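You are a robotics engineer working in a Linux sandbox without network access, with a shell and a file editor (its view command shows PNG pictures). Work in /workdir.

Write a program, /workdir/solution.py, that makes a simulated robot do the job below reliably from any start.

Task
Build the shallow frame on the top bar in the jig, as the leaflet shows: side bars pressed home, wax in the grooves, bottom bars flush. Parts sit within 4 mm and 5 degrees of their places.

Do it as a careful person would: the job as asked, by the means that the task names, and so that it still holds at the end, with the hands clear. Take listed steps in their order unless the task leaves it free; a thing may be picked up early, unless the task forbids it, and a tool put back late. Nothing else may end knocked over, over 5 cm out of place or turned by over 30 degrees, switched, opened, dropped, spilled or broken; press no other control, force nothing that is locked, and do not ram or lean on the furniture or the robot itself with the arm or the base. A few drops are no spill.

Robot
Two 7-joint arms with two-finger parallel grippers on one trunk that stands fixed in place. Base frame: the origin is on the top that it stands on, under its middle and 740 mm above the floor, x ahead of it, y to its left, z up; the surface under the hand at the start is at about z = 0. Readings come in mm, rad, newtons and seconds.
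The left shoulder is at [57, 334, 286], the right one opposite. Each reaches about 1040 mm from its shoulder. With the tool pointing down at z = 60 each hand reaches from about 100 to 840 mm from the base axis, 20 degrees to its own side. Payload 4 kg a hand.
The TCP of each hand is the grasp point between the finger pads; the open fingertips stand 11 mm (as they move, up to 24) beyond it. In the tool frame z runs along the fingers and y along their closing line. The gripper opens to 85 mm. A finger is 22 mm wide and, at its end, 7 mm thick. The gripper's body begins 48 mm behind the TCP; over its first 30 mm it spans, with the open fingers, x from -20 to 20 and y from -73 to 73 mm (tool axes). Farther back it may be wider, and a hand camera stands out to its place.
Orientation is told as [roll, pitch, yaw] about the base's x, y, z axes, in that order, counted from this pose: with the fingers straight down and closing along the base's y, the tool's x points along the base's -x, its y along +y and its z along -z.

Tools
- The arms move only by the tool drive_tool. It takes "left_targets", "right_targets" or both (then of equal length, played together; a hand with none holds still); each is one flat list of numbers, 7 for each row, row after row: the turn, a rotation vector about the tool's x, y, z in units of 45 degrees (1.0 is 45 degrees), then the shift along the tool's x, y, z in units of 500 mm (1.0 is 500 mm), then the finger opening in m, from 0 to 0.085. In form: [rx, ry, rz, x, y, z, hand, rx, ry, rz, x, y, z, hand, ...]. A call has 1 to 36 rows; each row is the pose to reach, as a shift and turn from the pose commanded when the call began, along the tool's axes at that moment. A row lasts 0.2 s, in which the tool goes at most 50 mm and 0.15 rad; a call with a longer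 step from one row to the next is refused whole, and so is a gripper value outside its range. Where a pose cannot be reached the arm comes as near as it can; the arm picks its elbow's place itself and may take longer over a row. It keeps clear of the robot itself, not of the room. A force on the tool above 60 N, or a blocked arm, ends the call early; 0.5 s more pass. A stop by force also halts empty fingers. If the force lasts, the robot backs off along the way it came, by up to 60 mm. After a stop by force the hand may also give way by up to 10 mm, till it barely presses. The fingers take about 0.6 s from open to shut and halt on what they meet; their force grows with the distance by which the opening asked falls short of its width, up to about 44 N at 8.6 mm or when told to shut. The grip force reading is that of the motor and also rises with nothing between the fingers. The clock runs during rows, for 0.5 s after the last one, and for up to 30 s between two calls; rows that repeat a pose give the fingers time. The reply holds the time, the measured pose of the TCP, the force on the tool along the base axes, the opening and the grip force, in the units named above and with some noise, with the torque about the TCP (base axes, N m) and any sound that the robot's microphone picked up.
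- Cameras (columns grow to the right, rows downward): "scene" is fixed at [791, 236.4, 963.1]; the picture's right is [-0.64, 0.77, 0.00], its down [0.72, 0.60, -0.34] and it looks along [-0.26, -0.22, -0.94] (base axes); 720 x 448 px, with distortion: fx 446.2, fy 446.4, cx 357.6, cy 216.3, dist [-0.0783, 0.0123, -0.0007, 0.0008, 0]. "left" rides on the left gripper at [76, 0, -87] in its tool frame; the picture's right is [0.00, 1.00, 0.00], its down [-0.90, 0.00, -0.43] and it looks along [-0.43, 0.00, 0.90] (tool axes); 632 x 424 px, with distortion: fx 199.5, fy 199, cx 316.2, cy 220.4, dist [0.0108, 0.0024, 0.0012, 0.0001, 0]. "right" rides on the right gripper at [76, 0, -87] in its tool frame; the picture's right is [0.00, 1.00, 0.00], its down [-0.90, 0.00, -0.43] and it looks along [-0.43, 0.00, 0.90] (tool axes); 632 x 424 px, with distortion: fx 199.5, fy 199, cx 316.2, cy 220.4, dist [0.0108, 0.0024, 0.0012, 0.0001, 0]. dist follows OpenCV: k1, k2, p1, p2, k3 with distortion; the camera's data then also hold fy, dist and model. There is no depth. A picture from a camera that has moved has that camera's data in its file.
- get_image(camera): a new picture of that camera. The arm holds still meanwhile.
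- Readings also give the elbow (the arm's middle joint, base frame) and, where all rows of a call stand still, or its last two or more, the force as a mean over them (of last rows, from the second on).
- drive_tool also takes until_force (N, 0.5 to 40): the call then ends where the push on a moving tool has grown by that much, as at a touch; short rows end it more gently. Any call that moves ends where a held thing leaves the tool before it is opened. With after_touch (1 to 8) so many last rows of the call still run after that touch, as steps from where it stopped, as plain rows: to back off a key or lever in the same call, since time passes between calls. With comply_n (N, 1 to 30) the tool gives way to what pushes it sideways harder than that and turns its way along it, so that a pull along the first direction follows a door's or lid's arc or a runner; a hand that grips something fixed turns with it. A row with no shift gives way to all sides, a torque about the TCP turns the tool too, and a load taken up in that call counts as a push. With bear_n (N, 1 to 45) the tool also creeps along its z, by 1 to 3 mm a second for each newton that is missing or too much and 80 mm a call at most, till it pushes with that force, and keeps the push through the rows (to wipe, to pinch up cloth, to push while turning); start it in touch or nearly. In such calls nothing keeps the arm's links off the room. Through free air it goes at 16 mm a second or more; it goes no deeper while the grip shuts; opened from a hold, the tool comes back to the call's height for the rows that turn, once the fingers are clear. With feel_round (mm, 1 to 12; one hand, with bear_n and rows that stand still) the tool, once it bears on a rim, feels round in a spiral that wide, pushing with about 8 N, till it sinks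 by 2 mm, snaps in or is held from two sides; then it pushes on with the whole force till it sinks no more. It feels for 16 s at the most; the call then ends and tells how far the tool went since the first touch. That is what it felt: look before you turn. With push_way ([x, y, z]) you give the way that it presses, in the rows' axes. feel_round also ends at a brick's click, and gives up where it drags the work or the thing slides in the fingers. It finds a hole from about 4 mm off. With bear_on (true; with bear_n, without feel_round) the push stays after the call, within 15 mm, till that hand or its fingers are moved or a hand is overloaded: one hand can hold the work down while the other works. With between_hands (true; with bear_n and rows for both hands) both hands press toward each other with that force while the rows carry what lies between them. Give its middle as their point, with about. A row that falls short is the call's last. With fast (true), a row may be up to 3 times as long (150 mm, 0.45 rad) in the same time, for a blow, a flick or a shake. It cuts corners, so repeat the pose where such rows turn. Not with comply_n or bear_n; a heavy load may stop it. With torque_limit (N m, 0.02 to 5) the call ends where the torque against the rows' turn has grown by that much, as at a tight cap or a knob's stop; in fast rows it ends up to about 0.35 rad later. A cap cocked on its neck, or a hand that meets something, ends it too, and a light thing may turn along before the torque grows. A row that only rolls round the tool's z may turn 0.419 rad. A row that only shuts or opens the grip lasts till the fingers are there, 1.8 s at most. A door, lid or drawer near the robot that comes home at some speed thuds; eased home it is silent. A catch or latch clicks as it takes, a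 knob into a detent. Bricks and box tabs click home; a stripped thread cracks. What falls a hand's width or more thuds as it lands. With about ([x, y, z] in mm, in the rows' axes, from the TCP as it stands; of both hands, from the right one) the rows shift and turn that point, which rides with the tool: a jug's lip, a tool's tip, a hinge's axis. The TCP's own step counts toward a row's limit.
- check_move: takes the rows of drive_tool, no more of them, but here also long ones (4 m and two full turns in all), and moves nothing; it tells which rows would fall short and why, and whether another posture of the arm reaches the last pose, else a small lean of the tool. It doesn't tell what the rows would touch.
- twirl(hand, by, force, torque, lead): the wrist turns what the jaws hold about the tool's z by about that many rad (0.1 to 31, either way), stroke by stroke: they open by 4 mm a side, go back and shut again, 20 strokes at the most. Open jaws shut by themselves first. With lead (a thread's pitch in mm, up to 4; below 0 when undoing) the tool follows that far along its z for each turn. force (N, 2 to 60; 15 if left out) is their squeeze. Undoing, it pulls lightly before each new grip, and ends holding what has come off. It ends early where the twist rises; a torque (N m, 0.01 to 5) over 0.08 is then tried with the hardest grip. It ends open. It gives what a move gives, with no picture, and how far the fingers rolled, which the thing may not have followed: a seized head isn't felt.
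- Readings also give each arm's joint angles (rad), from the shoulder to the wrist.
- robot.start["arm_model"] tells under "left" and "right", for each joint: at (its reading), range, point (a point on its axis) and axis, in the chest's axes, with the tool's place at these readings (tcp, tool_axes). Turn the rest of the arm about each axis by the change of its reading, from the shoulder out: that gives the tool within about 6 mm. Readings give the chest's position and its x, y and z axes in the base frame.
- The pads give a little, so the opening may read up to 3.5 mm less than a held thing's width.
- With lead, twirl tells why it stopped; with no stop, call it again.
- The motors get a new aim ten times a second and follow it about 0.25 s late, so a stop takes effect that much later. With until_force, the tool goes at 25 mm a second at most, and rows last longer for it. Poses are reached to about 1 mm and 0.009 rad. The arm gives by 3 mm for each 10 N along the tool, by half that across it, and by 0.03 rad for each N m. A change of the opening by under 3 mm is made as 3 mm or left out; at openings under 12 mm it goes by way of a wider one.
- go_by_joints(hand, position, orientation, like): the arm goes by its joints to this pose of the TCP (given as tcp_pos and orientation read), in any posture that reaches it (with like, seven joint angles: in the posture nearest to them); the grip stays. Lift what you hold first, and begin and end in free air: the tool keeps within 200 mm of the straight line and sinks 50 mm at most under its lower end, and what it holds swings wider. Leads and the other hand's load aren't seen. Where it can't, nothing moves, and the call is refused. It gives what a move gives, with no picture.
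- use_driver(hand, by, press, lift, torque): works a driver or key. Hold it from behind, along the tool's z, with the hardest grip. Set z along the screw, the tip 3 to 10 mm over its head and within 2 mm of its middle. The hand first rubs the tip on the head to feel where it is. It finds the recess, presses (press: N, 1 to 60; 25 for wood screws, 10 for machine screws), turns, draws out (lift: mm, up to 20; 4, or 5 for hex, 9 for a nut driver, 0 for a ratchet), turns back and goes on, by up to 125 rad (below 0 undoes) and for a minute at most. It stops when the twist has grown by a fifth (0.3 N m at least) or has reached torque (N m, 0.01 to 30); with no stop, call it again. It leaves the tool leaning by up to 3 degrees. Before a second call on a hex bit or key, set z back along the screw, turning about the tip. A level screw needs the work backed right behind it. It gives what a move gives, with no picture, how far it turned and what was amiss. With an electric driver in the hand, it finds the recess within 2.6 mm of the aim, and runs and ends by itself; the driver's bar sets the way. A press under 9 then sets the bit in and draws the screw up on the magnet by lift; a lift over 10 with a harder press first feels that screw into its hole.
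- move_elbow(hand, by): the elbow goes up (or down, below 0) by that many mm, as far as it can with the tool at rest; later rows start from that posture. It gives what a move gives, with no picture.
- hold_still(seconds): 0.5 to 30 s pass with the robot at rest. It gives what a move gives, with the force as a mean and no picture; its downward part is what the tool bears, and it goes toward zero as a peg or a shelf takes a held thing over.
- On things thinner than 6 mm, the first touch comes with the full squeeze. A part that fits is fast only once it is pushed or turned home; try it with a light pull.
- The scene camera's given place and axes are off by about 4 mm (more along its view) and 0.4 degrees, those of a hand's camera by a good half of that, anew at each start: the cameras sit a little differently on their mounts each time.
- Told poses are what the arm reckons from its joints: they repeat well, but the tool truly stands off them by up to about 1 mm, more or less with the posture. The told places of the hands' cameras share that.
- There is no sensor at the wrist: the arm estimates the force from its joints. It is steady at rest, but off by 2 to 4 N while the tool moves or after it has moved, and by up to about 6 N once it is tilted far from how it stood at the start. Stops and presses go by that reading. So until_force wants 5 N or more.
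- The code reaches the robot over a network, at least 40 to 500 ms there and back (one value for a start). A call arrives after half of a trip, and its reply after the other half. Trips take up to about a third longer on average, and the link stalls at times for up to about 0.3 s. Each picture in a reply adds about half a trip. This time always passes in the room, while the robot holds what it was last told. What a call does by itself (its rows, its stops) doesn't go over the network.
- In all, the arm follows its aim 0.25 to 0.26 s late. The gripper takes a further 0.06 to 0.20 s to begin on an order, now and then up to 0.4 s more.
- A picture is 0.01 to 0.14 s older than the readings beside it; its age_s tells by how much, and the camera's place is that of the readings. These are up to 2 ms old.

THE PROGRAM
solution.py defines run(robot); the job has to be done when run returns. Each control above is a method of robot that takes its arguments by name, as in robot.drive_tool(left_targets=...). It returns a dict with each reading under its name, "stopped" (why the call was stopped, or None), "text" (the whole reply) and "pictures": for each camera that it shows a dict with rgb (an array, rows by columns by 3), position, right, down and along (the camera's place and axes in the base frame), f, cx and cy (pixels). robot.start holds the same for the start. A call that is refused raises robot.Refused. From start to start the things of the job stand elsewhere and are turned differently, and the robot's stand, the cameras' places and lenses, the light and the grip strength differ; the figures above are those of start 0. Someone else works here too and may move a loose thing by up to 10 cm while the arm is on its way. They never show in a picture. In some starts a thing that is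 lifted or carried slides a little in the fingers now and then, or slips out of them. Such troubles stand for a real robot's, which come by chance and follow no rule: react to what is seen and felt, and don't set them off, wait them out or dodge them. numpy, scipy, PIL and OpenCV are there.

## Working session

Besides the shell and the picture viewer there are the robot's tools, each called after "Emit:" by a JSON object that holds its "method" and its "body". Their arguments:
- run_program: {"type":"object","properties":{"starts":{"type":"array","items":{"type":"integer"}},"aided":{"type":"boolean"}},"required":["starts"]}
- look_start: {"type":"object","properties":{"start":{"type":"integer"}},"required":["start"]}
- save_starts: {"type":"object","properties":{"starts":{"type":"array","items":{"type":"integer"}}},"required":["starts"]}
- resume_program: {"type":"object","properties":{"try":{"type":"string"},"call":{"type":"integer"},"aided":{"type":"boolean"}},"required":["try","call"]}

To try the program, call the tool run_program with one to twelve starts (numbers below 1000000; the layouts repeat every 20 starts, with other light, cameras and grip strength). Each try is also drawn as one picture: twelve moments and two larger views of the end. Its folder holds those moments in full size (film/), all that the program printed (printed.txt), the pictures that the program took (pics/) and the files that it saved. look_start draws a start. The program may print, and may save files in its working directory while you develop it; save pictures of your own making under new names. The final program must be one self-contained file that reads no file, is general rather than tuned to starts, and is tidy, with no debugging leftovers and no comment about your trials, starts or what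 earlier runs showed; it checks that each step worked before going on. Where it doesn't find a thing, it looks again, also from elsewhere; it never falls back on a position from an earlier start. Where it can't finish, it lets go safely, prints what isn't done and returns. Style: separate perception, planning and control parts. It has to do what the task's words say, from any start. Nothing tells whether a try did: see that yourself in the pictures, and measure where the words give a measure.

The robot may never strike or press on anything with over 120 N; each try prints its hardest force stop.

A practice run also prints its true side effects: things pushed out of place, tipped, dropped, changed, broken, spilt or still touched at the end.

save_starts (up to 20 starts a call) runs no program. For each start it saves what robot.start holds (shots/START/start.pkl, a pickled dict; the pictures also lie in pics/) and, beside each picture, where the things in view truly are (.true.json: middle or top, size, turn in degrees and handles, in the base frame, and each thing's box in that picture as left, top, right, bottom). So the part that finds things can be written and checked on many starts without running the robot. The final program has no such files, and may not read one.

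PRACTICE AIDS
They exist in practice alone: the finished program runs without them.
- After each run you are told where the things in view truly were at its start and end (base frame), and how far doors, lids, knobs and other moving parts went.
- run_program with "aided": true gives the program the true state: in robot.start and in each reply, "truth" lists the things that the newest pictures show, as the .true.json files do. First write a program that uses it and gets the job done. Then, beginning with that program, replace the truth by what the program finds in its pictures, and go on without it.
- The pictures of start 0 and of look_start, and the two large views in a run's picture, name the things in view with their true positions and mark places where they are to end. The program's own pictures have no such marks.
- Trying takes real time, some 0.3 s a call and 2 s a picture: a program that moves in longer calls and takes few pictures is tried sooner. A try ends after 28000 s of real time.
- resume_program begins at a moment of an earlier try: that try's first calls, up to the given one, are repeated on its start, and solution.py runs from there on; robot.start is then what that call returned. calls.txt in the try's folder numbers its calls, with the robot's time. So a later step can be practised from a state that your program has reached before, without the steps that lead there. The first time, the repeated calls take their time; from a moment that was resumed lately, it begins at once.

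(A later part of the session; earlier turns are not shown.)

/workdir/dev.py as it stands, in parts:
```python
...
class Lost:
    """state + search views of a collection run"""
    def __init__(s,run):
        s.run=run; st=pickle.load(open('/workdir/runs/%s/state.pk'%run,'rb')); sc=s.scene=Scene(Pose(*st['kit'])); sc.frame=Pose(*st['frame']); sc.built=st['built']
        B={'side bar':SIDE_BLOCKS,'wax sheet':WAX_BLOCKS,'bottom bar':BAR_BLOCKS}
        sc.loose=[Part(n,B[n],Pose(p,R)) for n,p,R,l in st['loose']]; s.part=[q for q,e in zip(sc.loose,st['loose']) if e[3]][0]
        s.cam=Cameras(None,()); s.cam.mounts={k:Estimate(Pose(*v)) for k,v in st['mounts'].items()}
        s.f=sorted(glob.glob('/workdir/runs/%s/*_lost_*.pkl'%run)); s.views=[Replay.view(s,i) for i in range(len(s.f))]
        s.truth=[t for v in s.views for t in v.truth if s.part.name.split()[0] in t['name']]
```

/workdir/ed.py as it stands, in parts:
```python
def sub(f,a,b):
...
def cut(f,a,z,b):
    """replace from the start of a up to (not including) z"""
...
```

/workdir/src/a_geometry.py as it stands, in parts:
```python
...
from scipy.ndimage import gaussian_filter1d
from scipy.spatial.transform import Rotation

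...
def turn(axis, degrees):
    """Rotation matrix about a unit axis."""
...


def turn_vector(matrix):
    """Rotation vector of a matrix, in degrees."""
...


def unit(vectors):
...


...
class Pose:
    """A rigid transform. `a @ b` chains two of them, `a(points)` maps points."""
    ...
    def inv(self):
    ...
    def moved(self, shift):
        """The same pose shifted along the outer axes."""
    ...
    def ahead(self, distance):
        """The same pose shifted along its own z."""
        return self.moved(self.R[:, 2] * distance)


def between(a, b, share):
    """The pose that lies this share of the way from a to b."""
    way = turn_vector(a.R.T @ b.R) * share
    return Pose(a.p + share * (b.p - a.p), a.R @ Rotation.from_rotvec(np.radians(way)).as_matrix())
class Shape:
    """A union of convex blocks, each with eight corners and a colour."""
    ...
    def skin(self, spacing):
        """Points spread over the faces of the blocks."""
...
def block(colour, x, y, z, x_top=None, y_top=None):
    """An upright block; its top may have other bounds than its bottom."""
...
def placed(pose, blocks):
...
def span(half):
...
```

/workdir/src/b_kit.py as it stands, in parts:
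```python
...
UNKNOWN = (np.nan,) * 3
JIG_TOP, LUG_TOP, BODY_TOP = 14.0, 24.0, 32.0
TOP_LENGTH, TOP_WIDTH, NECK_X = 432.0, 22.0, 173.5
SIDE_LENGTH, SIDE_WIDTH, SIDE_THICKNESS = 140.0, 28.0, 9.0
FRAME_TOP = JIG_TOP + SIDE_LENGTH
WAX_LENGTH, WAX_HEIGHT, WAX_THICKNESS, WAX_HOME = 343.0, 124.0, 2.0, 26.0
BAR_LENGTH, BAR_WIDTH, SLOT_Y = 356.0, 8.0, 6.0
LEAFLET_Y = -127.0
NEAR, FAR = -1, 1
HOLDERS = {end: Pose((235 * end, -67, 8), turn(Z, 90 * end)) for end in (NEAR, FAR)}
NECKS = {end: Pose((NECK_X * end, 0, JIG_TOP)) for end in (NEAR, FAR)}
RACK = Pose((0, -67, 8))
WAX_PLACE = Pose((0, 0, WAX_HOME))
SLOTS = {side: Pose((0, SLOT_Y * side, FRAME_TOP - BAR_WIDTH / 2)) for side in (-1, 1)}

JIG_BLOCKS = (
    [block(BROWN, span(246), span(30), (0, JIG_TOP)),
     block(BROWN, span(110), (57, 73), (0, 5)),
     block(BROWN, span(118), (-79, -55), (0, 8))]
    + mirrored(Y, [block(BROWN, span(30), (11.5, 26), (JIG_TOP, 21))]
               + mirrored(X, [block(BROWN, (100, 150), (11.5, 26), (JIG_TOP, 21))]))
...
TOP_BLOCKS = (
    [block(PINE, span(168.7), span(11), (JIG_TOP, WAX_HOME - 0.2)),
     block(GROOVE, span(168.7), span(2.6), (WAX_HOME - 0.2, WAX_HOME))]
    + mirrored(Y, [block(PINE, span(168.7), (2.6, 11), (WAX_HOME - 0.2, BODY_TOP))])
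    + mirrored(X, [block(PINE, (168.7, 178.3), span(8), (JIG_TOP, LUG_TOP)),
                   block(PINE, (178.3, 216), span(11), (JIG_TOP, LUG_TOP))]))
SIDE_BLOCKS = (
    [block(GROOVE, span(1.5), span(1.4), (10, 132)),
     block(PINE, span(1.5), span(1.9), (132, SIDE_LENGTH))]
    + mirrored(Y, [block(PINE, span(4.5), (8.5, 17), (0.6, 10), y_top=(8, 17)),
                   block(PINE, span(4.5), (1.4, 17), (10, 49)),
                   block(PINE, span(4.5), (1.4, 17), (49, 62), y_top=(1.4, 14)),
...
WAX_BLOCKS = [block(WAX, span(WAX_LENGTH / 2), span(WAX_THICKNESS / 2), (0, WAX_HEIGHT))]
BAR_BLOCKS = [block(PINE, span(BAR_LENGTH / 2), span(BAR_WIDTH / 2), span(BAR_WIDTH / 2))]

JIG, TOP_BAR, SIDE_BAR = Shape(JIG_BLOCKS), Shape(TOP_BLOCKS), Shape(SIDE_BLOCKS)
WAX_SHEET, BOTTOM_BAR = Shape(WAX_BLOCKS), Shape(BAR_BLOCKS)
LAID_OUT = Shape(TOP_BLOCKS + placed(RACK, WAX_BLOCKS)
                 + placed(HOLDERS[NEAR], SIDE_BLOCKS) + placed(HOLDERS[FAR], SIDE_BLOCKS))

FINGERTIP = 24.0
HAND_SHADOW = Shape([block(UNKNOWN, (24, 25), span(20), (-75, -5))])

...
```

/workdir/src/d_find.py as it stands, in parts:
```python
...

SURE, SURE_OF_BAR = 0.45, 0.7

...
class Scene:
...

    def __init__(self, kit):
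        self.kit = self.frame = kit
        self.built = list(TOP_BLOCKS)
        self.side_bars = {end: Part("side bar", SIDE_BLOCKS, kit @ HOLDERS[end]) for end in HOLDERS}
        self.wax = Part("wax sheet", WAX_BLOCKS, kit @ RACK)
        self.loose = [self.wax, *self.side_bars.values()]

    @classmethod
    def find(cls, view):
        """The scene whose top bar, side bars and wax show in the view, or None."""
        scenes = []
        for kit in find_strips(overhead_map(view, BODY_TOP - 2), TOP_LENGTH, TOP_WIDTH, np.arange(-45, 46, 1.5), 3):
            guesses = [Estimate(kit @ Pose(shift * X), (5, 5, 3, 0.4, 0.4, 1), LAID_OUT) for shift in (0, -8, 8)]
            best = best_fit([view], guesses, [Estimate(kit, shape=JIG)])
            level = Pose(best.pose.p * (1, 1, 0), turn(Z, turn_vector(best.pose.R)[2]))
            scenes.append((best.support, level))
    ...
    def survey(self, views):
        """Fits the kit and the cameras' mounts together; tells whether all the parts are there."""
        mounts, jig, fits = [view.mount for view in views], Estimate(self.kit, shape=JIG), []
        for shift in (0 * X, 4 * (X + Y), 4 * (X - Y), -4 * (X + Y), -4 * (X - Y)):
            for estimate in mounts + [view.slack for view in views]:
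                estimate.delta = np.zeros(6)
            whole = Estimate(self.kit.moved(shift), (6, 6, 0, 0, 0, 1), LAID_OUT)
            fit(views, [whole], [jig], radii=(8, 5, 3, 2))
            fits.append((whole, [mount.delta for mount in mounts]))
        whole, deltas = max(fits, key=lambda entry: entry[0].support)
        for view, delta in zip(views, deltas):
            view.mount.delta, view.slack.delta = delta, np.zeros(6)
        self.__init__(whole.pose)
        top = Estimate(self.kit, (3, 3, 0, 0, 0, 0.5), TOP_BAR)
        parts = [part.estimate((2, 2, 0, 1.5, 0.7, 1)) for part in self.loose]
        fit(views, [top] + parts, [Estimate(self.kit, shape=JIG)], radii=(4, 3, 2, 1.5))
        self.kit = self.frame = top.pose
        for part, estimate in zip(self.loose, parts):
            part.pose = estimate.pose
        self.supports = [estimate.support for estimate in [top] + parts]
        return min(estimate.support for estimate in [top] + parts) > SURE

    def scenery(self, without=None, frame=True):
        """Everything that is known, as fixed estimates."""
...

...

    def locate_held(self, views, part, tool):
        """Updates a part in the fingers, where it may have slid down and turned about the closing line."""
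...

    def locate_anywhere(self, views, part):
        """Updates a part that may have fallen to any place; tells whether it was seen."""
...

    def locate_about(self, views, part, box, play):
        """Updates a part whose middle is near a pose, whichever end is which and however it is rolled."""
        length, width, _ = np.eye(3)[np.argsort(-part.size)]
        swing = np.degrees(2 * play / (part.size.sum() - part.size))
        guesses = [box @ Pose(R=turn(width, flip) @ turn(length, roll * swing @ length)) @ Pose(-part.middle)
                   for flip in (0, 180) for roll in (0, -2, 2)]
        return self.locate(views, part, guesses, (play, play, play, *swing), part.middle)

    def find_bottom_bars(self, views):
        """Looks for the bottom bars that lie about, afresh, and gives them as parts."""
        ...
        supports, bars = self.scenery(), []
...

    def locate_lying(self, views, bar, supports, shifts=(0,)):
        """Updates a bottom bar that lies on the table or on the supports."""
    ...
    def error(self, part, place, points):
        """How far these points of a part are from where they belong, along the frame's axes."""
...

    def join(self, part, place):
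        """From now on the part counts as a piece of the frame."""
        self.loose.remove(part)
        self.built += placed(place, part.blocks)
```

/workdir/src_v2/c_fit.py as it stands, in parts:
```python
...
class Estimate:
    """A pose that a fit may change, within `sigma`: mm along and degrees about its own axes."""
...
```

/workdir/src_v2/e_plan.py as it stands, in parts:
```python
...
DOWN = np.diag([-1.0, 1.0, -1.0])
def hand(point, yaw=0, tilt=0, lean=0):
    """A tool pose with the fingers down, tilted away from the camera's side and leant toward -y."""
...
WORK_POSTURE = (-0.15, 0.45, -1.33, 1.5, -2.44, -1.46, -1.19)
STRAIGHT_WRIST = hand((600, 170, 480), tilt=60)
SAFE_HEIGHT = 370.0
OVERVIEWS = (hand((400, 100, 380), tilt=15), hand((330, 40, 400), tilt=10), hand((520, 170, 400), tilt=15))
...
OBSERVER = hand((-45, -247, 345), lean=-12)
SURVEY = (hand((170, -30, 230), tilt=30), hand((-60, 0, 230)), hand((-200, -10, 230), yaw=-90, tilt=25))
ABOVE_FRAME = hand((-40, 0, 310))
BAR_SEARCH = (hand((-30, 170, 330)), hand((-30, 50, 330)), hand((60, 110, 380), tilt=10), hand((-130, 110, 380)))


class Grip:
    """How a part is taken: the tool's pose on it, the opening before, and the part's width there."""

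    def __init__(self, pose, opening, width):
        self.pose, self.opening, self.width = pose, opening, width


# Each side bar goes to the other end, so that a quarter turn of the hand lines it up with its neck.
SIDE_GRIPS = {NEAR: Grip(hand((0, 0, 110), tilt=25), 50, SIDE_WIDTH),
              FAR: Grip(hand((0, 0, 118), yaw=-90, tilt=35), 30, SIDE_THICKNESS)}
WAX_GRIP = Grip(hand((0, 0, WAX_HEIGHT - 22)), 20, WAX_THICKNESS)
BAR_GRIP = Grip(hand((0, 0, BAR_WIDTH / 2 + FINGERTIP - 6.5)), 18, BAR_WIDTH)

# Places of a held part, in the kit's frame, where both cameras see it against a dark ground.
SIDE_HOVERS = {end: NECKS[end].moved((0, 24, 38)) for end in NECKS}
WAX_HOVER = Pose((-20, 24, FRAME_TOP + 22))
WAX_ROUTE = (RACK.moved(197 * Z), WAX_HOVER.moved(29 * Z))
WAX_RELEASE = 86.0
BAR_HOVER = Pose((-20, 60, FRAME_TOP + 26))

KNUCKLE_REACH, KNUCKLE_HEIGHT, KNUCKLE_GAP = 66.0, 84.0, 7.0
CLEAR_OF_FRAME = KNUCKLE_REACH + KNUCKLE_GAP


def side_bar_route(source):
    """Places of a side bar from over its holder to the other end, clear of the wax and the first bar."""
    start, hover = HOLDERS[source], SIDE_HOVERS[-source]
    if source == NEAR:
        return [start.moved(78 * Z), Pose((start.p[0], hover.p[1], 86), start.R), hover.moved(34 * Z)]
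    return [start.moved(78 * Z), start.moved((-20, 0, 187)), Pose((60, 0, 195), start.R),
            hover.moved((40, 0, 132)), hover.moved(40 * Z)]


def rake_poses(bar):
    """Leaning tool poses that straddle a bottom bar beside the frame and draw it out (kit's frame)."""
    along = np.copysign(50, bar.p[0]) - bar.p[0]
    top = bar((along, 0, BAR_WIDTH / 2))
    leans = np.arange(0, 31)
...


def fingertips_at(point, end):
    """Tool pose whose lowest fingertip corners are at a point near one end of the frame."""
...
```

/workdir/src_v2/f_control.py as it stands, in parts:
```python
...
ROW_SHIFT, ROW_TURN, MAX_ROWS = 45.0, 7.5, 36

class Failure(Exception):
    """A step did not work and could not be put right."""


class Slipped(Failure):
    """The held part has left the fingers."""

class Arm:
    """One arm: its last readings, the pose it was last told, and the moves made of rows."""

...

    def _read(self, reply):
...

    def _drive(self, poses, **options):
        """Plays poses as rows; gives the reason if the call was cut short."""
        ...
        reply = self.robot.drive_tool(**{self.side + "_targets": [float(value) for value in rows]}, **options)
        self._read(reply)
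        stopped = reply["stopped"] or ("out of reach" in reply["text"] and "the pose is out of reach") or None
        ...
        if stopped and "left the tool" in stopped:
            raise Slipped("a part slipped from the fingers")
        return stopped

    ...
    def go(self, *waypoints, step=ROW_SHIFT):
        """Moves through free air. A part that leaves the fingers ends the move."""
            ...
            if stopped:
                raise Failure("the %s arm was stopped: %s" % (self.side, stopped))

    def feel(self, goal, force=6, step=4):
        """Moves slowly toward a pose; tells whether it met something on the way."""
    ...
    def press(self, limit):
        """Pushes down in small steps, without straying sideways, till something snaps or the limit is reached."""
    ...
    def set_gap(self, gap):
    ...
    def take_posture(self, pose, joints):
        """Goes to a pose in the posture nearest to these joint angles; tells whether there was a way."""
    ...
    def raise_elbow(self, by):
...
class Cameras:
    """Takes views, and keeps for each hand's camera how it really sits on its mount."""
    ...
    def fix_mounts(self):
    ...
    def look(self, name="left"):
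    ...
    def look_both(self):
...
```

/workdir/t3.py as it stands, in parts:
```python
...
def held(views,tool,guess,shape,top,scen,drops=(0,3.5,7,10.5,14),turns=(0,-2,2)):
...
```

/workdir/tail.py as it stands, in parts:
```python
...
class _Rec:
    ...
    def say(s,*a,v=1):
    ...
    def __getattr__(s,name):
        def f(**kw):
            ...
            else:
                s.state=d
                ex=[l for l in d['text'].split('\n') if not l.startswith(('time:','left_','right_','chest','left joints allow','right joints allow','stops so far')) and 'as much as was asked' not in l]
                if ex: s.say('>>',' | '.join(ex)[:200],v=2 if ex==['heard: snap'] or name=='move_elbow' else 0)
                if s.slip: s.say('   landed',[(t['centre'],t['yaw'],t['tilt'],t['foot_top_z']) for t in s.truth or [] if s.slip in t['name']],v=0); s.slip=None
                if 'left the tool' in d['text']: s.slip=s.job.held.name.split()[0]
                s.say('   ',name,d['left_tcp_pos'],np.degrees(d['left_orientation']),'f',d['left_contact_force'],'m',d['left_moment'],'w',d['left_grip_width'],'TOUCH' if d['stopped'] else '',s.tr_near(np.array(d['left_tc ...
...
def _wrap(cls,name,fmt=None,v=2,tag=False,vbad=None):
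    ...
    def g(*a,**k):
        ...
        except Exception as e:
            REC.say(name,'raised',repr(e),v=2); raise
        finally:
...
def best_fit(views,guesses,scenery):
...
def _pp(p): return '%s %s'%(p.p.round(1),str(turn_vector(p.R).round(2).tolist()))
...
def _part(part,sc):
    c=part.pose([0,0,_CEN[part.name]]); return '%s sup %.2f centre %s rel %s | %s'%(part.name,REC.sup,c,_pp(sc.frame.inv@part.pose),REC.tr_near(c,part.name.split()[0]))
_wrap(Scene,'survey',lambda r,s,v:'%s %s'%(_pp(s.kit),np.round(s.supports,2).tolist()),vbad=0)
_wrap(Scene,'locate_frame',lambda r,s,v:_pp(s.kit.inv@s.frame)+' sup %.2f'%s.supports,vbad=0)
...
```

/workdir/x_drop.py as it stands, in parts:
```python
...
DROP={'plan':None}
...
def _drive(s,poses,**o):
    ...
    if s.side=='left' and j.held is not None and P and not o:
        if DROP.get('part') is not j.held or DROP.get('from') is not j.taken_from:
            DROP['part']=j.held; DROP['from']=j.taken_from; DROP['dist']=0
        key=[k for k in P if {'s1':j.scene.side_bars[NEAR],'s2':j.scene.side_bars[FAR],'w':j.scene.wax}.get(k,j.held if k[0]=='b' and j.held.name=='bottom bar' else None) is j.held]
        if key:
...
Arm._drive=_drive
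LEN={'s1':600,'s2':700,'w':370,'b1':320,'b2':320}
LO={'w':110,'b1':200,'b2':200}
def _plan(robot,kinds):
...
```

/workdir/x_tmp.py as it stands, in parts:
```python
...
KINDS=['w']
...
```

```bash
cd /workdir && python - <<'E'
from ed import *
# ---------------- geometry / kit
sub('src/a_geometry.py','from scipy.spatial.transform import Rotation','from scipy.spatial import cKDTree\nfrom scipy.spatial.transform import Rotation')
sub('src/a_geometry.py','''        return self.moved(self.R[:, 2] * distance)
''','''        return self.moved(self.R[:, 2] * distance)

    def near(self, other, distance, angle):
        way = self.inv @ other
        return np.linalg.norm(way.p) < distance and np.linalg.norm(turn_vector(way.R)) < angle
''')
sub('src/b_kit.py','''JIG, TOP_BAR, SIDE_BAR = Shape(JIG_BLOCKS), Shape(TOP_BLOCKS), Shape(SIDE_BLOCKS)
WAX_SHEET, BOTTOM_BAR = Shape(WAX_BLOCKS), Shape(BAR_BLOCKS)
''','''JIG, TOP_BAR = Shape(JIG_BLOCKS), Shape(TOP_BLOCKS)
LEAFLET_ROOM = Shape([block(UNKNOWN, span(335), (-400, LEAFLET_Y), (0, 270), y_top=(-400, LEAFLET_Y - 100))])
''')
sub('src/b_kit.py','FINGERTIP = 24.0\n','FINGERTIP, FINGER_WIDTH = 24.0, 22.0\n')
open('src/b_kit.py','a').write('''

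def hand_room(opening):
    """The room that hand, camera and wrist need, with the space between the fingers, as they advance along z."""
    inner, knuckle = opening / 2, 64 + opening / 10
    return Shape([block(UNKNOWN, span(11), span(inner + 10), (4, FINGERTIP), y_top=span(inner + 7.5)),
                  block(UNKNOWN, span(14), span(inner + 33), (-24, 4), span(11), span(inner + 10)),
                  block(UNKNOWN, span(20), span(knuckle), (-60, -24), y_top=span(inner + 33)),
                  block(UNKNOWN, span(20), span(knuckle), (-400, -60)),
                  block(UNKNOWN, span(55), span(55), (-400, -72), span(42), span(42)),
                  block(UNKNOWN, (0, 102), span(27), (-400, -70))])
''')
# ---------------- scene
cut('src/d_find.py','SURE, SURE_OF_BAR','    @classmethod','''SURE, VERY_SURE = 0.45, 0.68
NOWHERE = Pose((0, 0, -1000))


class Part:
    """A part of the frame and where it was last seen."""

    def __init__(self, name, blocks, pose=NOWHERE):
        self.name, self.blocks, self.shape, self.pose = name, blocks, Shape(blocks), pose
        self.corners = self.shape.corners.reshape(-1, 3)
        self.size = np.ptp(self.corners, axis=0)
        self.middle = self.corners.min(0) + self.size / 2
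        self.length_axis, self.width_axis, _ = np.eye(3)[np.argsort(-self.size)]
        turns = [Pose(self.middle, R) @ Pose(-self.middle) for R in Rotation.create_group("O").as_matrix()]
        corners = cKDTree(self.corners)
        self.symmetries = [pose for pose in turns if corners.query(pose(self.corners))[0].max() < 0.1]

    def estimate(self, sigma=(0,) * 6):
        return Estimate(self.pose, sigma, self.shape)

    def alike(self):
        """All the poses in which the part would look just as it does."""
        return [self.pose @ symmetry for symmetry in self.symmetries]

    def match(self, place):
        """Of the poses that look alike, takes on the one that is turned most like this place."""
        self.pose = max(self.alike(), key=lambda pose: np.trace(place.R.T @ pose.R))


class Scene:
    """The jig, the frame as far as it is built, and the loose parts, kept up to date from views."""

    def __init__(self, kit):
        self.side_bars = {end: Part("side bar", SIDE_BLOCKS) for end in HOLDERS}
        self.wax = Part("wax sheet", WAX_BLOCKS)
        self.loose, self.fitted = [self.wax, *self.side_bars.values()], {}
        self.lay_out(kit)

    def lay_out(self, kit):
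        self.kit = self.frame = kit
        self.wax.pose = kit @ RACK
        for end, part in self.side_bars.items():
            part.pose = kit @ HOLDERS[end]

''')
sub('src/d_find.py','self.__init__(whole.pose)','self.lay_out(whole.pose)')
sub('src/d_find.py','''        self.supports = [estimate.support for estimate in [top] + parts]
''','')
cut('src/d_find.py','    def scenery(self','    def locate_held','''    def built(self, without=None):
        """The shape of the frame so far."""
        fitted = [placed(place, part.blocks) for part, place in self.fitted.items() if part is not without]
        return Shape(sum(fitted, TOP_BLOCKS))

    def scenery(self, without=None, frame=True):
        """Everything that is known, as fixed estimates."""
        things = [Estimate(self.kit, shape=JIG)] + [part.estimate() for part in self.loose if part is not without]
        return things + [Estimate(self.frame, shape=self.built(without))] * frame

    def obstacles(self, without):
        """Points on all that a hand has to keep clear of."""
        points = [thing.pose(thing.shape.skin(4)) for thing in self.scenery(without)]
        return np.vstack(points + [self.kit(LEAFLET_ROOM.skin(15))])

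    def locate_frame(self, views):
        """Updates the frame, which has play in the jig and rocks once it has side bars."""
        rock = 1.0 if self.fitted else 0.0
        frame = Estimate(self.kit, (0.8, 0.8, 0.2, rock, 0.05, 0.1), self.built(), JIG_TOP * Z)
        fit(views, [frame], self.scenery(frame=False), radii=(4, 3, 2, 1.5))
        self.frame = frame.pose
        return frame.support > SURE

    def locate(self, views, part, guesses, sigma, pivot=(0, 0, 0), screens=(), sure=SURE):
        """Updates a part from the best of several guesses at its pose; tells whether it was seen."""
        estimates = [Estimate(guess, sigma, part.shape, pivot) for guess in guesses]
        best = best_fit(views, estimates, self.scenery(without=part) + list(screens))
        seen = best.support > (VERY_SURE if part.blocks is BAR_BLOCKS else sure)
        if seen:
            part.pose = best.pose
        return seen

''')
cut('src/d_find.py','    def locate_about(','    def find_bottom_bars','''    def locate_about(self, views, part, box, play):
        """Updates a part whose middle is near a pose, whichever end is which and however it is rolled."""
        swing = np.degrees(2 * play / (part.size.sum() - part.size))
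        rolls = np.array([0, -1.5, 1.5]) * (swing @ part.length_axis)
        guesses = [box @ Pose(R=turn(part.width_axis, flip) @ turn(part.length_axis, roll)) @ Pose(-part.middle)
                   for flip in (0, 180) for roll in rolls]
        return self.locate(views, part, guesses, (play, play, play, *swing), part.middle, sure=VERY_SURE)

''')
cut('src/d_find.py','    def join(self',None,'''    def join(self, part, place):
        """From now on the part counts as a piece of the frame."""
        self.loose.remove(part)
        self.fitted[part] = place

    def misplaced(self, views):
        """The fitted parts that do not show within 3 mm of their places."""
        return [part for part, place in self.fitted.items()
                if not self.locate(views, part, [self.frame @ place], (1.5, 1.5, 1.5, 0.5, 0.3, 0.3), part.middle)
                or abs(self.error(part, place, [part.middle])).max() > 3]
''')
# ---------------- planning
cut('src/e_plan.py','BAR_SEARCH = ','KNUCKLE_REACH, KNUCKLE_HEIGHT','''BAR_SEARCH = (hand((-30, 170, 330)), hand((-30, 50, 330)), hand((60, 110, 380), tilt=10), hand((-130, 110, 380)))
WIDE_SEARCH = (hand((-40, 170, 330), yaw=-90), hand((-170, 40, 330)), hand((-20, -60, 330)),
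               hand((60, 60, 300)), hand((100, -40, 280), tilt=15))

# Free space beside the kit, with the hand turned to the middle of its wrist's range.
MIDDLE_HEADING = -65.0
TURNING = hand((-20, 130, 340), yaw=MIDDLE_HEADING)
OVER_ALL = FRAME_TOP + 20


class Grip:
    """How a part is taken: the tool's pose on it, the opening before, and the part's width there.

    A leaning hand comes in askew, and the part turns square as the fingers close.
    A grip that is not direct only serves to lay the part down in the open.
    """

    def __init__(self, pose, opening, width, lean=0, cost=0, direct=True):
        self.in_hand, self.width, self.direct = pose.inv, width, direct
        self.pose = (pose.ahead(FINGERTIP) @ Pose(R=turn(X, lean))).ahead(-FINGERTIP)
        self.opening, self.cost = opening + abs(lean) / 6, cost + abs(lean) * 0.8


# Each side bar goes to the other end, so that a quarter turn of the hand lines it up with its neck.
SIDE_GRIPS = {NEAR: Grip(hand((0, 0, 110), tilt=25), 50, SIDE_WIDTH),
              FAR: Grip(hand((0, 0, 118), yaw=-90, tilt=35), 30, SIDE_THICKNESS)}
WAX_GRIP = Grip(hand((0, 0, WAX_HEIGHT - 22)), 20, WAX_THICKNESS)
BAR_GRIP = Grip(hand((0, 0, BAR_WIDTH / 2 + FINGERTIP - 6.5)), 18, BAR_WIDTH)
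LEANS = (0, -12, 12, -24, 24, -33, 33)


def side_bar_grips(end):
    """All grips on a side bar that lies astray and is meant for this end."""
    direct = itertools.product((25, 35, 45, 55), (102,), (0, 1, 2))
    spare = itertools.product((60, 75, 90, 105, 120), (25, 75, 100, 120), (1, 2))
    grips = []
    for (tilt, along, shallow), flat, lean in itertools.product([*direct, *spare], (True, False), LEANS):
        if flat:
            yaw, width, lead = 90 * end - 90, SIDE_WIDTH if along > 60 else 34, (13.5, 7.5, 3.2)[shallow]
        else:
            yaw, width, lead = -90, SIDE_THICKNESS, (16, 8, -3)[shallow]
        tips = (lead - FINGER_WIDTH / 2 * abs(np.cos(np.radians(tilt))), 0, along)
        pose = Pose(R=turn(Z, yaw)) @ hand(tips, tilt=tilt).ahead(-FINGERTIP)
        cost = abs(tilt - 35) / 10 if tilt < 60 else 8 + abs(tilt - 90) / 10 + abs(along - 75) / 25
        grips.append(Grip(pose, width + 14, width, lean, cost + 2 * shallow, direct=tilt < 60))
    return grips


def wax_grips():
    return [Grip(WAX_GRIP.pose.moved((along, 0, rise)), 24, WAX_THICKNESS, lean, abs(along) / 10 + rise / 5)
            for along, rise, lean in itertools.product((0, -40, 40), (0, 18), LEANS)]


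def bottom_bar_grips():
    return [Grip(BAR_GRIP.pose.moved((along, 0, rise)), 16, BAR_WIDTH, lean, abs(along) / 20 + 3 * rise)
            for along, rise, lean in itertools.product(np.arange(-100, 101, 25), (0, 2), LEANS)]


def ranked_grips(part, grips, obstacles):
    """The pairs of a place and a grip on the part for which the hand has room, best first."""
    obstacles = obstacles[np.linalg.norm(obstacles - part.pose(part.middle), axis=1) < 330]
    rooms = {opening: hand_room(opening) for opening in {grip.opening for grip in grips}}
    options = []
    for place, grip in itertools.product(part.alike(), grips):
        grasp, room = place @ grip.pose, rooms[grip.opening]
        if grasp.R[2, 2] < -0.5 and grasp(room.corners)[..., 2].min() > -0.3:
            clearance = room.clearance(grasp.inv(obstacles))
            if clearance > 0.5:
                options.append((grip.cost - 2 * min(clearance, 5), place, grip))
    return [option[1:] for option in sorted(options, key=lambda option: option[0])]


def heading(pose):
    """The yaw of a tool pose once it is straightened, counted within the wrist's range."""
    upright = Rotation.align_vectors([-Z], [pose.R[:, 2]])[0].as_matrix() @ pose.R
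    return (turn_vector(upright @ DOWN)[2] - MIDDLE_HEADING + 180) % 360 + MIDDLE_HEADING - 180


def turning_route(kit, start, goal):
    """Tool poses from one high pose to another, with the hand turning about in free space."""
    first, last = heading(start), heading(goal)
    return [hand(kit(TURNING.p), yaw) for yaw in np.linspace(first, last, int(abs(last - first) / 95) + 2)] + [goal]


def approach_route(grasp):
    """Tool poses from over all that stands on the table to a little before a grasp."""
    before = grasp.ahead(-70)
    return [before.moved(max(OVER_ALL + 55 - before.p[2], 0) * Z), before]


def lifted(tool, part, in_hand):
    """The tool pose, straight above, at which the held part is over all that stands on the table."""
    return tool.moved(max(OVER_ALL - (tool @ in_hand)(part.corners)[:, 2].min(), 0) * Z)


def laying_pose(kit, part, in_hand, obstacles):
    """A tool pose that lays the held bar on the freest stretch of the table, as level as the hand allows."""
    length = in_hand.R @ part.length_axis
    tool = hand((0, 0, 0), tilt=np.clip(-np.degrees(np.arctan(length[2] / length[0])), -50, 30))
    room = hand_room(50)
    tool = tool.moved(-min(tool(room.corners)[..., 2].min(), (tool @ in_hand)(part.corners)[:, 2].min()) * Z)
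    poses = [kit @ tool.moved((x, y, 0)) for y in (190, 215, 240) for x in (-60, -130, 10, -200)]
    return max(poses, key=lambda pose: min(room.clearance(pose.inv(obstacles)),
                                           part.shape.clearance((pose @ in_hand).inv(obstacles)), 25))


# Places of a held part, in the kit's frame, where both cameras see it against a dark ground.
SIDE_HOVERS = {end: NECKS[end].moved((0, 24, 38)) for end in NECKS}
WAX_HOVER = Pose((-20, -38, FRAME_TOP + 22))
BAR_HOVER = Pose((-20, 60, FRAME_TOP + 26))

''')
cut('src/e_plan.py','def side_bar_route','def rake_poses','''def side_bar_route(source):
    """Places of a side bar from over its holder, along the open side of the jig, to the other end."""
    start, hover = HOLDERS[source].moved(78 * Z), SIDE_HOVERS[-source].moved(34 * Z)
    return [start, start.moved((64 - start.p[1]) * Y), hover.moved((64 - hover.p[1]) * Y), hover]


''')
# ---------------- control
cut('src/f_control.py','class Failure','class Arm','''class Failure(Exception):
    """Something did not go as planned."""


''')
cut('src/f_control.py','    def _drive(','        self._read(reply)','''    def _targets(self, poses):
        rows = []
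        for pose in poses:
            step = self.aim.inv @ pose
            rows += [*(turn_vector(step.R) / 45), *(step.p / 500), self.gap / 1000]
        return {self.side + "_targets": [float(value) for value in rows]}

    def can_reach(self, poses):
        return "every row is in reach" in self.robot.check_move(**self._targets(poses))["text"]

    def _drive(self, poses, **options):
        """Plays poses as rows; gives the reason if the call was cut short."""
        reply = self.robot.drive_tool(**self._targets(poses), **options)
''')
sub('src/f_control.py','raise Slipped(','raise Failure(')
E
cat > src/g_job.py <<'E'


# ======================================================================
# Control: handling parts
# ======================================================================

class Handler:
    """Finds, takes, carries and puts down the parts of a scene."""

    def __init__(self, robot):
        self.arm, self.observer = Arm(robot, "left"), Arm(robot, "right")
        self.cameras = Cameras(robot, (self.arm, self.observer))
        self.scene = self.held = self.in_hand = None
        self.missed = []

    def prepare(self):
        """Brings both arms into their postures and measures where everything stands."""
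        self.observer.raise_elbow(80)
        self.observer.gap = 0
        self.observer.rise(SAFE_HEIGHT)
        self.arm.rise(SAFE_HEIGHT)
        self.flip_wrist()
        for overview in OVERVIEWS:
            self.arm.rise(SAFE_HEIGHT)
            self.arm.go(overview)
            views = [self.cameras.look()]
            self.scene = Scene.find(views[0])
            if self.scene and self.survey(views):
                return
        raise Failure("the jig with its parts was not found")

    def flip_wrist(self):
        for pose in (OVERVIEWS[0], STRAIGHT_WRIST, *OVERVIEWS):
            if self.arm.take_posture(pose, WORK_POSTURE):
                return
            self.arm.go(STRAIGHT_WRIST)
        raise Failure("the arm found no way into its working posture")

    def survey(self, views):
        self.observer.go(self.scene.kit @ OBSERVER)
        views += [self.cameras.look("right")] + [self.look_from(station) for station in SURVEY]
        if not self.scene.survey(views):
            return False
        self.cameras.fix_mounts()
        self.scene.find_bottom_bars(views[:1])
        return True

    def look_from(self, station):
        self.arm.go(self.scene.kit @ station)
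        return self.cameras.look()

    def look_at_frame(self):
        views = [self.look_from(ABOVE_FRAME), self.cameras.look("right")]
        if not self.scene.locate_frame(views):
            raise Failure("the frame has left its place")
        return views

    def look_around(self):
        """Views of the whole table, from which the bottom bars are found afresh."""
        self.arm.gap = 0
        self.travel(self.scene.kit @ WIDE_SEARCH[0])
        views = [self.look_from(station) for station in WIDE_SEARCH] + [self.cameras.look("right")]
        self.scene.find_bottom_bars(views[:2])
        return views

    def travel(self, goal):
        for pose in turning_route(self.scene.kit, self.arm.aim, goal):
            if not self.arm.aim.near(pose, 1, 0.5):
                self.arm.go(pose)

    # ---- Taking

    def take(self, part, grip):
        """Grips a part that lies before the fingers; tells whether it is between them."""
        grasp = part.pose @ grip.pose
        self.arm.go(grasp.ahead(-48))
        if not self.arm.feel(grasp, step=5) or np.linalg.norm(self.arm.pose.p - grasp.p) < 2.5:
            self.arm.set_gap(0)
            if max(grip.width - 4, 0.5) < self.arm.opening < grip.width + 4:
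                self.held, self.in_hand = part, grip.in_hand
                return True
            self.arm.set_gap(grip.opening)
        self.arm.go(grasp.ahead(-70))
        return False

    def take_standing(self, part, upright, grip):
        """Takes a part from its holder, after a last look at it, and draws it up out of that."""
        self.arm.gap = grip.opening
        approach = (Pose(part.pose.p, upright) @ grip.pose).ahead(-70)
        self.arm.go(approach.moved(40 * Z), approach)
        guesses = [part.pose.moved(shift) for shift in (0 * X, 4 * X, -4 * X, 4 * Y, -4 * Y)]
        if not self.scene.locate(self.cameras.look_both(), part, guesses, (1, 1, 0.2, 1, 0.5, 0.5)):
            raise Failure("the %s is not in its holder" % part.name)
        height = grip.pose.p[2] * Z
        part.pose = Pose(part.pose(height) - height, upright)
        if not self.take(part, grip):
            raise Failure("the %s could not be taken" % part.name)
        self.carry(part.pose.moved(35 * Z), step=15)

    def fetch(self, part, grips, views):
        """Takes up a part that lies astray, and tells whether the grip will do for fitting it."""
        for _ in range(4):
            self.travel(self.scene.kit @ TURNING)
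            place, grip = self.choose_grip(part, grips)
            self.arm.gap = grip.opening
            above, before = approach_route(place @ grip.pose)
            self.travel(above)
            self.arm.go(before)
            views = views + [self.cameras.look()]
            if not self.scene.locate_about(views, part, part.pose @ Pose(part.middle), 1):
                break
            part.match(place)
            if (part.pose @ grip.pose).near(place @ grip.pose, 4, 15):
                if self.take(part, grip):
                    self.arm.go(self.arm.aim.moved(20 * Z), step=7)
                    self.arm.go(lifted(self.arm.aim, part, self.in_hand))
                    return grip.direct
                self.missed.append(place @ grip.pose)
                break
            self.arm.go(above)
        raise Failure("the %s could not be taken up" % part.name)

    def choose_grip(self, part, grips):
        """The best grip that has room, is in reach and has not failed before."""
        beyond = []
        for place, grip in ranked_grips(part, grips, self.scene.obstacles(without=part)):
            grasp = place @ grip.pose
            if not any(grasp.near(pose, 10, 8) for pose in self.missed + beyond):
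                above, before = approach_route(grasp)
                route = turning_route(self.scene.kit, self.arm.aim, above)
                if self.arm.can_reach(route + [before, grasp, lifted(grasp, part, grip.in_hand)]):
                    return place, grip
                beyond.append(grasp)
        raise Failure("the %s lies where the fingers cannot get at it" % part.name)

    # ---- Carrying

    def tool_for(self, place):
        """The tool pose that brings the held part to a place."""
        return place @ self.in_hand.inv

    def tool_at(self, point):
        """The tool pose that shifts the held part's origin to a point and leaves its turn alone."""
        return Pose(point - self.arm.pose.R @ self.in_hand.p, self.arm.aim.R)

    def held_height(self):
        """The height of the held part's origin over the table, if it has not moved in the fingers."""
        return self.scene.frame.inv(self.arm.pose(self.in_hand.p))[2]

    def carry(self, *places, step=ROW_SHIFT):
        self.arm.go(*map(self.tool_for, places), step=step)
        if self.arm.opening < 0.3:
            raise Failure("the %s slipped from the fingers" % self.held.name)

    def measure_held(self, hover):
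        """Shows the held part to both cameras and finds out how it sits in the fingers."""
        for aside in (0, 12, 24):
            self.carry(self.scene.kit @ hover.moved((0, np.copysign(aside, hover.p[1]), aside / 2)))
            views = self.cameras.look_both()
            self.held.pose = self.arm.pose @ self.in_hand
            if self.scene.locate_frame(views) and self.scene.locate_held(views, self.held, self.arm.pose):
                self.in_hand = self.arm.pose.inv @ self.held.pose
                return
        raise Failure("the %s was not seen in the fingers" % self.held.name)

    def line_up(self, place):
        """Carries the held part to a place. The wrist turns in coarse steps, so it may try again."""
        self.carry(place)
        for _ in range(3):
            if abs(turn_vector(self.arm.pose.R @ self.arm.aim.R.T)[2]) < 0.13:
                return
            self.carry(place @ Pose(Z, turn(unit(X + Z), 1.6)), place)

    # ---- Letting go

    def let_go(self, opening, clearance):
        """Opens the fingers and draws them straight back."""
        self.held.pose, self.held = self.arm.pose @ self.in_hand, None
        self.arm.set_gap(opening)
        self.arm.go(self.arm.aim.ahead(-clearance))

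    def put_down(self):
        """Stands the held wax in its rack, or lays a held bar on the open table."""
        kit, part = self.scene.kit, self.held
        self.arm.rise(lifted(self.arm.aim, part, self.in_hand).p[2])
        if part is self.scene.wax:
            self.travel(self.tool_for(kit @ RACK.moved(OVER_ALL * Z)))
            for aside in (0, 1.5, -1.5, 3, -3):
                self.carry(kit @ RACK.moved((0, aside, 65)))
                if not self.arm.feel(self.tool_for(kit @ RACK.moved((0, aside, 2)))) or self.held_height() < 20:
                    break
                self.arm.go(self.arm.aim.moved(10 * Z))
        else:
            laying = laying_pose(kit, part, self.in_hand, self.scene.obstacles(without=part))
            self.travel(laying.moved(60 * Z))
            self.arm.feel(laying.moved(0.5 * Z), force=5)
        self.let_go(self.arm.opening + 14, 60)

    def withdraw(self):
        """Puts down what is still held and takes the hand up, clear of everything."""
        try:
            if self.held and self.arm.opening > 0.3:
                self.put_down()
        except Failure:
            if self.held and self.arm.opening > 0.3:
                raise
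        if self.held:
            self.held = None
            self.arm.set_gap(14)
        self.arm.rise(300)


# ======================================================================
# The job
# ======================================================================

class Step:
    """Fits one part: picks it, inserts it and sees it home. A part that goes astray is sought and tried anew."""

    ATTEMPTS = 7

    def __init__(self, handler, part, place, hover, grips):
        self.handler, self.arm, self.cameras, self.scene = handler, handler.arm, handler.cameras, handler.scene
        self.part, self.place, self.hover, self.grips = part, place, hover, grips

    def run(self):
        begin = self.pick
        for attempts_left in reversed(range(self.ATTEMPTS)):
            try:
                begin()
                if self.handler.held:
                    self.insert()
                self.finish()
                self.scene.join(self.part, self.place)
                return
            except Failure:
                if not attempts_left:
                    raise
                self.handler.withdraw()
                begin = self.recover

    def recover(self):
        self.part.pose = NOWHERE
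        self.retrieve(self.handler.look_around())

    def retrieve(self, views):
        """Finds the part and brings it back, unless it has fallen into its place."""
        if not self.scene.locate_anywhere(views, self.part):
            raise Failure("the %s was not found" % self.part.name)
        if self.part.blocks is not BAR_BLOCKS:
            self.scene.find_bottom_bars(views[:2])
        self.part.match(self.scene.frame)
        if not self.entered():
            if not self.handler.fetch(self.part, self.grips, views):
                raise Failure("the %s has to be laid down for a better grip" % self.part.name)
            self.handler.travel(self.handler.tool_for(self.scene.kit @ self.hover.moved(34 * Z)))


class SideBarStep(Step):
    NUDGES = (0, 0, 0.7, -0.7, 1.4, -1.4)
    AXIS = np.array([(0, 0, 0), (0, 0, SIDE_LENGTH)])

    def __init__(self, handler, end):
        super().__init__(handler, handler.scene.side_bars[-end], NECKS[end], SIDE_HOVERS[end], side_bar_grips(end))
        self.end, self.snapped = end, False

    def pick(self):
        source = -self.end
        self.handler.take_standing(self.part, self.scene.kit.R @ HOLDERS[source].R, SIDE_GRIPS[source])
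        self.handler.carry(*(self.scene.kit @ place for place in side_bar_route(source)))

    def entered(self):
        errors = self.scene.error(self.part, self.place, self.AXIS)
        return abs(errors[:, :2]).max() < 4 and errors[0, 2] < 7

    def insert(self):
        if not any(self.enter_neck(nudge) for nudge in self.NUDGES):
            raise Failure("the side bar does not go onto its neck")
        self.snapped = self.arm.snapped or self.arm.press(23)
        self.handler.let_go(self.arm.opening + 21, 60)

    def enter_neck(self, nudge):
        """Lowers the fork just outside the top bar's shoulder, leans it on that, and feels for the neck."""
        handler, end = self.handler, self.end
        handler.measure_held(self.hover)
        neck = self.scene.frame @ self.place @ Pose(nudge * X)
        handler.carry(neck @ Pose((1.5 * end, 0, 30)))
        if not self.arm.feel(handler.tool_at(neck((1.5 * end, 0, 13.5)))):
            for aside in (0, 1, -1, 2, -2):
                over = handler.tool_at(neck((-0.5 * end, aside, 13.5)))
                self.arm.go(Pose((*self.arm.aim.p[:2], over.p[2]), over.R), over)
                self.arm.feel(handler.tool_at(neck((-0.3 * end, aside, -3))))
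                if self.arm.snapped or handler.held_height() < JIG_TOP + 4.5:
                    return True
                if abs(handler.held_height() - LUG_TOP) > 2.5:
                    break
        self.arm.go(self.arm.aim.moved((JIG_TOP + 40 - handler.held_height()) * Z), step=15)
        return False

    def finish(self):
        snapped, self.snapped = self.snapped, False
        seated = snapped and self.seated()
        for _ in range(2):
            if seated and snapped:
                break
            snapped = self.press_prongs() or snapped
            seated = self.seated()
        if not seated:
            raise Failure("the side bar is not home")
        self.arm.rise(260)

    def seated(self):
        guesses = [self.scene.frame @ self.place @ Pose(rise * Z) for rise in (0, 4, 8)]
        if not self.scene.locate(self.cameras.look_both(), self.part, guesses, (0.5, 0.4, 1.5, 1.5, 1, 0.3)):
            raise Failure("the side bar does not stand on its neck")
        foot, top = self.scene.error(self.part, self.place, self.AXIS)
        return foot[2] < 2.5 and abs(top[0]) < 3

    def press_prongs(self):
        """Presses the bar home with the fingertips, harder than a grip on it can."""
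        over = self.scene.frame @ fingertips_at((NECK_X * self.end, 0, FRAME_TOP + 9), self.end)
        self.arm.rise(260)
        self.arm.gap = 17
        self.handler.travel(over.moved(60 * Z))
        self.arm.go(over)
        snapped = self.arm.feel(over.moved(-14 * Z), step=3) and (self.arm.snapped or self.arm.press(50))
        self.arm.gap = 50
        self.arm.go(over.moved(10 * Z), (self.scene.frame @ self.place @ SIDE_GRIPS[-self.end].pose).ahead(-100))
        return snapped


class WaxStep(Step):
    NUDGES = ((0, 0), (0, 0), (0.6, 0), (-0.6, 0), (0, 1), (0, -1), (1.2, 0), (-1.2, 0))
    CORNERS = np.array([(-WAX_LENGTH / 2, 0, 0), (WAX_LENGTH / 2, 0, 0)])
    LOWERED = (115, 86)

    def __init__(self, handler):
        super().__init__(handler, handler.scene.wax, WAX_PLACE, WAX_HOVER, wax_grips())

    def pick(self):
        self.handler.take_standing(self.part, self.scene.kit.R, WAX_GRIP)
        self.handler.carry(self.part.pose.moved((self.hover.p[2] - RACK.p[2]) * Z))

    def entered(self):
        errors = self.scene.error(self.part, self.place, np.vstack([self.CORNERS, self.CORNERS + WAX_HEIGHT * Z]))
        return abs(errors[:, :2]).max() < 4

    def insert(self):
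        """Lowers the sheet as far as the fingers can follow; from there it slides home by its weight."""
        if not any(self.enter_grooves(nudge) for nudge in self.NUDGES):
            raise Failure("the wax does not go into the grooves")
        for height in self.LOWERED:
            if self.arm.feel(self.handler.tool_for(self.scene.frame @ Pose(height * Z)), force=5):
                self.arm.go(self.arm.aim.moved(4 * Z))
                break
        self.handler.let_go(12, 70)

    def enter_grooves(self, nudge):
        """Lowers the sheet's corners into the mouths of the grooves and sees whether both went in."""
        handler, wax = self.handler, self.part
        handler.measure_held(self.hover)
        mouth = self.scene.frame @ Pose((*nudge, FRAME_TOP))
        handler.carry(self.scene.kit @ self.hover)
        handler.line_up(mouth @ Pose(16 * Z))
        touched = self.arm.feel(handler.tool_at(mouth(-13 * Z)), force=5)
        views = self.cameras.look_both()
        wax.pose = self.arm.pose @ handler.in_hand
        if not touched and self.scene.locate_frame(views) and self.scene.locate_held(views, wax, self.arm.pose):
            corners = self.scene.error(wax, Pose(FRAME_TOP * Z), self.CORNERS)
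            if corners[:, 2].max() < -10.5 and abs(corners[:, 1]).max() < 2.5:
                handler.in_hand = self.arm.pose.inv @ wax.pose
                return True
        self.arm.go(self.arm.aim.moved(40 * Z), step=15)
        return False

    def finish(self):
        for _ in range(4):
            if self.home():
                return
            self.ease()
        raise Failure("the wax is not home")

    def home(self):
        views = self.handler.look_at_frame()
        guesses = [self.scene.frame @ Pose(height * Z) for height in np.arange(WAX_HOME, FRAME_TOP, 6)]
        if not self.scene.locate(views, self.part, guesses, (0.7, 0.3, 3, 0.1, 0.7, 0.05)):
            raise Failure("the wax is not seen in the frame")
        return abs(self.scene.error(self.part, self.place, self.CORNERS)).max() < 2.5

    def ease(self):
        """Takes hold of a sheet that hangs askew in the grooves, and sets it level so that it can slide on."""
        height = (self.scene.frame.inv @ self.part.pose)(self.CORNERS)[:, 2].max()
        self.arm.gap = WAX_GRIP.opening
        if not self.handler.take(self.part, WAX_GRIP):
            raise Failure("the wax could not be taken again")
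        self.handler.carry(self.scene.frame @ Pose((height + 3) * Z), step=3)
        self.handler.let_go(12, 70)


class BottomBarStep(Step):
    NUDGES = (0, 0, 0.6, -0.6, 1.2, -1.2)
    ENDS = np.array([(-NECK_X, 0, 0), (NECK_X, 0, 0)])

    def __init__(self, handler):
        self.slots = [slot for slot in SLOTS if slot not in handler.scene.fitted.values()]
        super().__init__(handler, None, self.slots[0], BAR_HOVER, bottom_bar_grips())

    def at_hand(self):
        """The bottom bars that lie on the open side of the frame, the outermost first."""
        bars = [(self.scene.kit.inv(part.pose.p)[1], part) for part in self.scene.loose if part.blocks is BAR_BLOCKS]
        return [bar for y, bar in sorted(bars, key=lambda entry: -entry[0]) if y > 0]

    def search(self):
        views = []
        for station in BAR_SEARCH:
            views.append(self.handler.look_from(station))
            if len(views) > 1:
                self.scene.find_bottom_bars(views[-2:])
                if self.at_hand():
                    return self.at_hand()[0], views[-2:]
        raise Failure("no bottom bar was found")

    def pick(self):
        self.arm.gap = BAR_GRIP.opening
        for _ in range(4):
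            bar, views = self.search()
            if self.scene.kit.inv(bar.pose.p)[1] > CLEAR_OF_FRAME:
                break
            self.rake_out(bar)
        else:
            raise Failure("the bottom bar does not come away from the frame")
        self.part, grasp = bar, bar.pose @ BAR_GRIP.pose
        self.arm.go(grasp.moved(150 * Z), grasp.moved(70 * Z))
        close = [self.cameras.look()]
        if not (self.scene.locate_lying(close + views, bar, self.scene.scenery(without=bar))
                and self.scene.locate(close, bar, [bar.pose], (0, 1, 0, 0, 0, 0.2))
                and self.handler.take(bar, BAR_GRIP)):
            raise Failure("the bottom bar could not be taken")
        self.handler.carry(bar.pose.moved(25 * Z), step=15)
        self.handler.carry(Pose((*bar.pose.p[:2], self.hover.p[2]), self.scene.kit.R))

    def rake_out(self, bar):
        """Draws a bar away from the frame, where upright fingers have no room."""
        straddle, drawn = (self.scene.kit @ pose for pose in rake_poses(self.scene.kit.inv @ bar.pose))
        self.arm.go(straddle.ahead(-200), straddle.ahead(-20))
        if self.arm.feel(straddle):
            self.arm.go(self.arm.aim.ahead(-1))
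        self.arm.set_gap(13)
        self.arm.feel(drawn.moved((self.arm.aim.p[2] - drawn.p[2]) * Z), force=10, step=5)
        self.arm.set_gap(BAR_GRIP.opening)
        self.arm.go(self.arm.aim.ahead(-30), self.arm.aim.ahead(-30).moved(180 * Z))

    def recover(self):
        """Goes after a bar that is not lying at hand, if there is one; else after the outermost."""
        views = self.handler.look_around()
        bars = self.at_hand()
        if len(bars) >= len(self.slots):
            self.scene.loose.remove(bars[0])
        else:
            self.scene.loose = bars
        self.part = Part("bottom bar", BAR_BLOCKS)
        self.scene.loose.append(self.part)
        self.retrieve(views)

    def entered(self):
        for slot in self.slots:
            if (abs(self.scene.error(self.part, slot, self.ENDS)) < (4, 5, 11)).all():
                self.place = slot
                return True
        return False

    def insert(self):
        handler = self.handler
        handler.measure_held(self.hover)
        slot = self.scene.frame @ self.place
        handler.line_up(slot @ Pose(22 * Z))
        below = WAX_HOME + WAX_HEIGHT if len(self.slots) > 1 else FRAME_TOP
        lowest = handler.tool_at(slot.p)
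        room = self.scene.frame.inv(lowest.ahead(FINGERTIP).p)[2] - below - 1.2
        self.arm.feel(lowest.moved(-min(room, 0) * Z), force=5)
        handler.let_go(14, 30)

    def finish(self):
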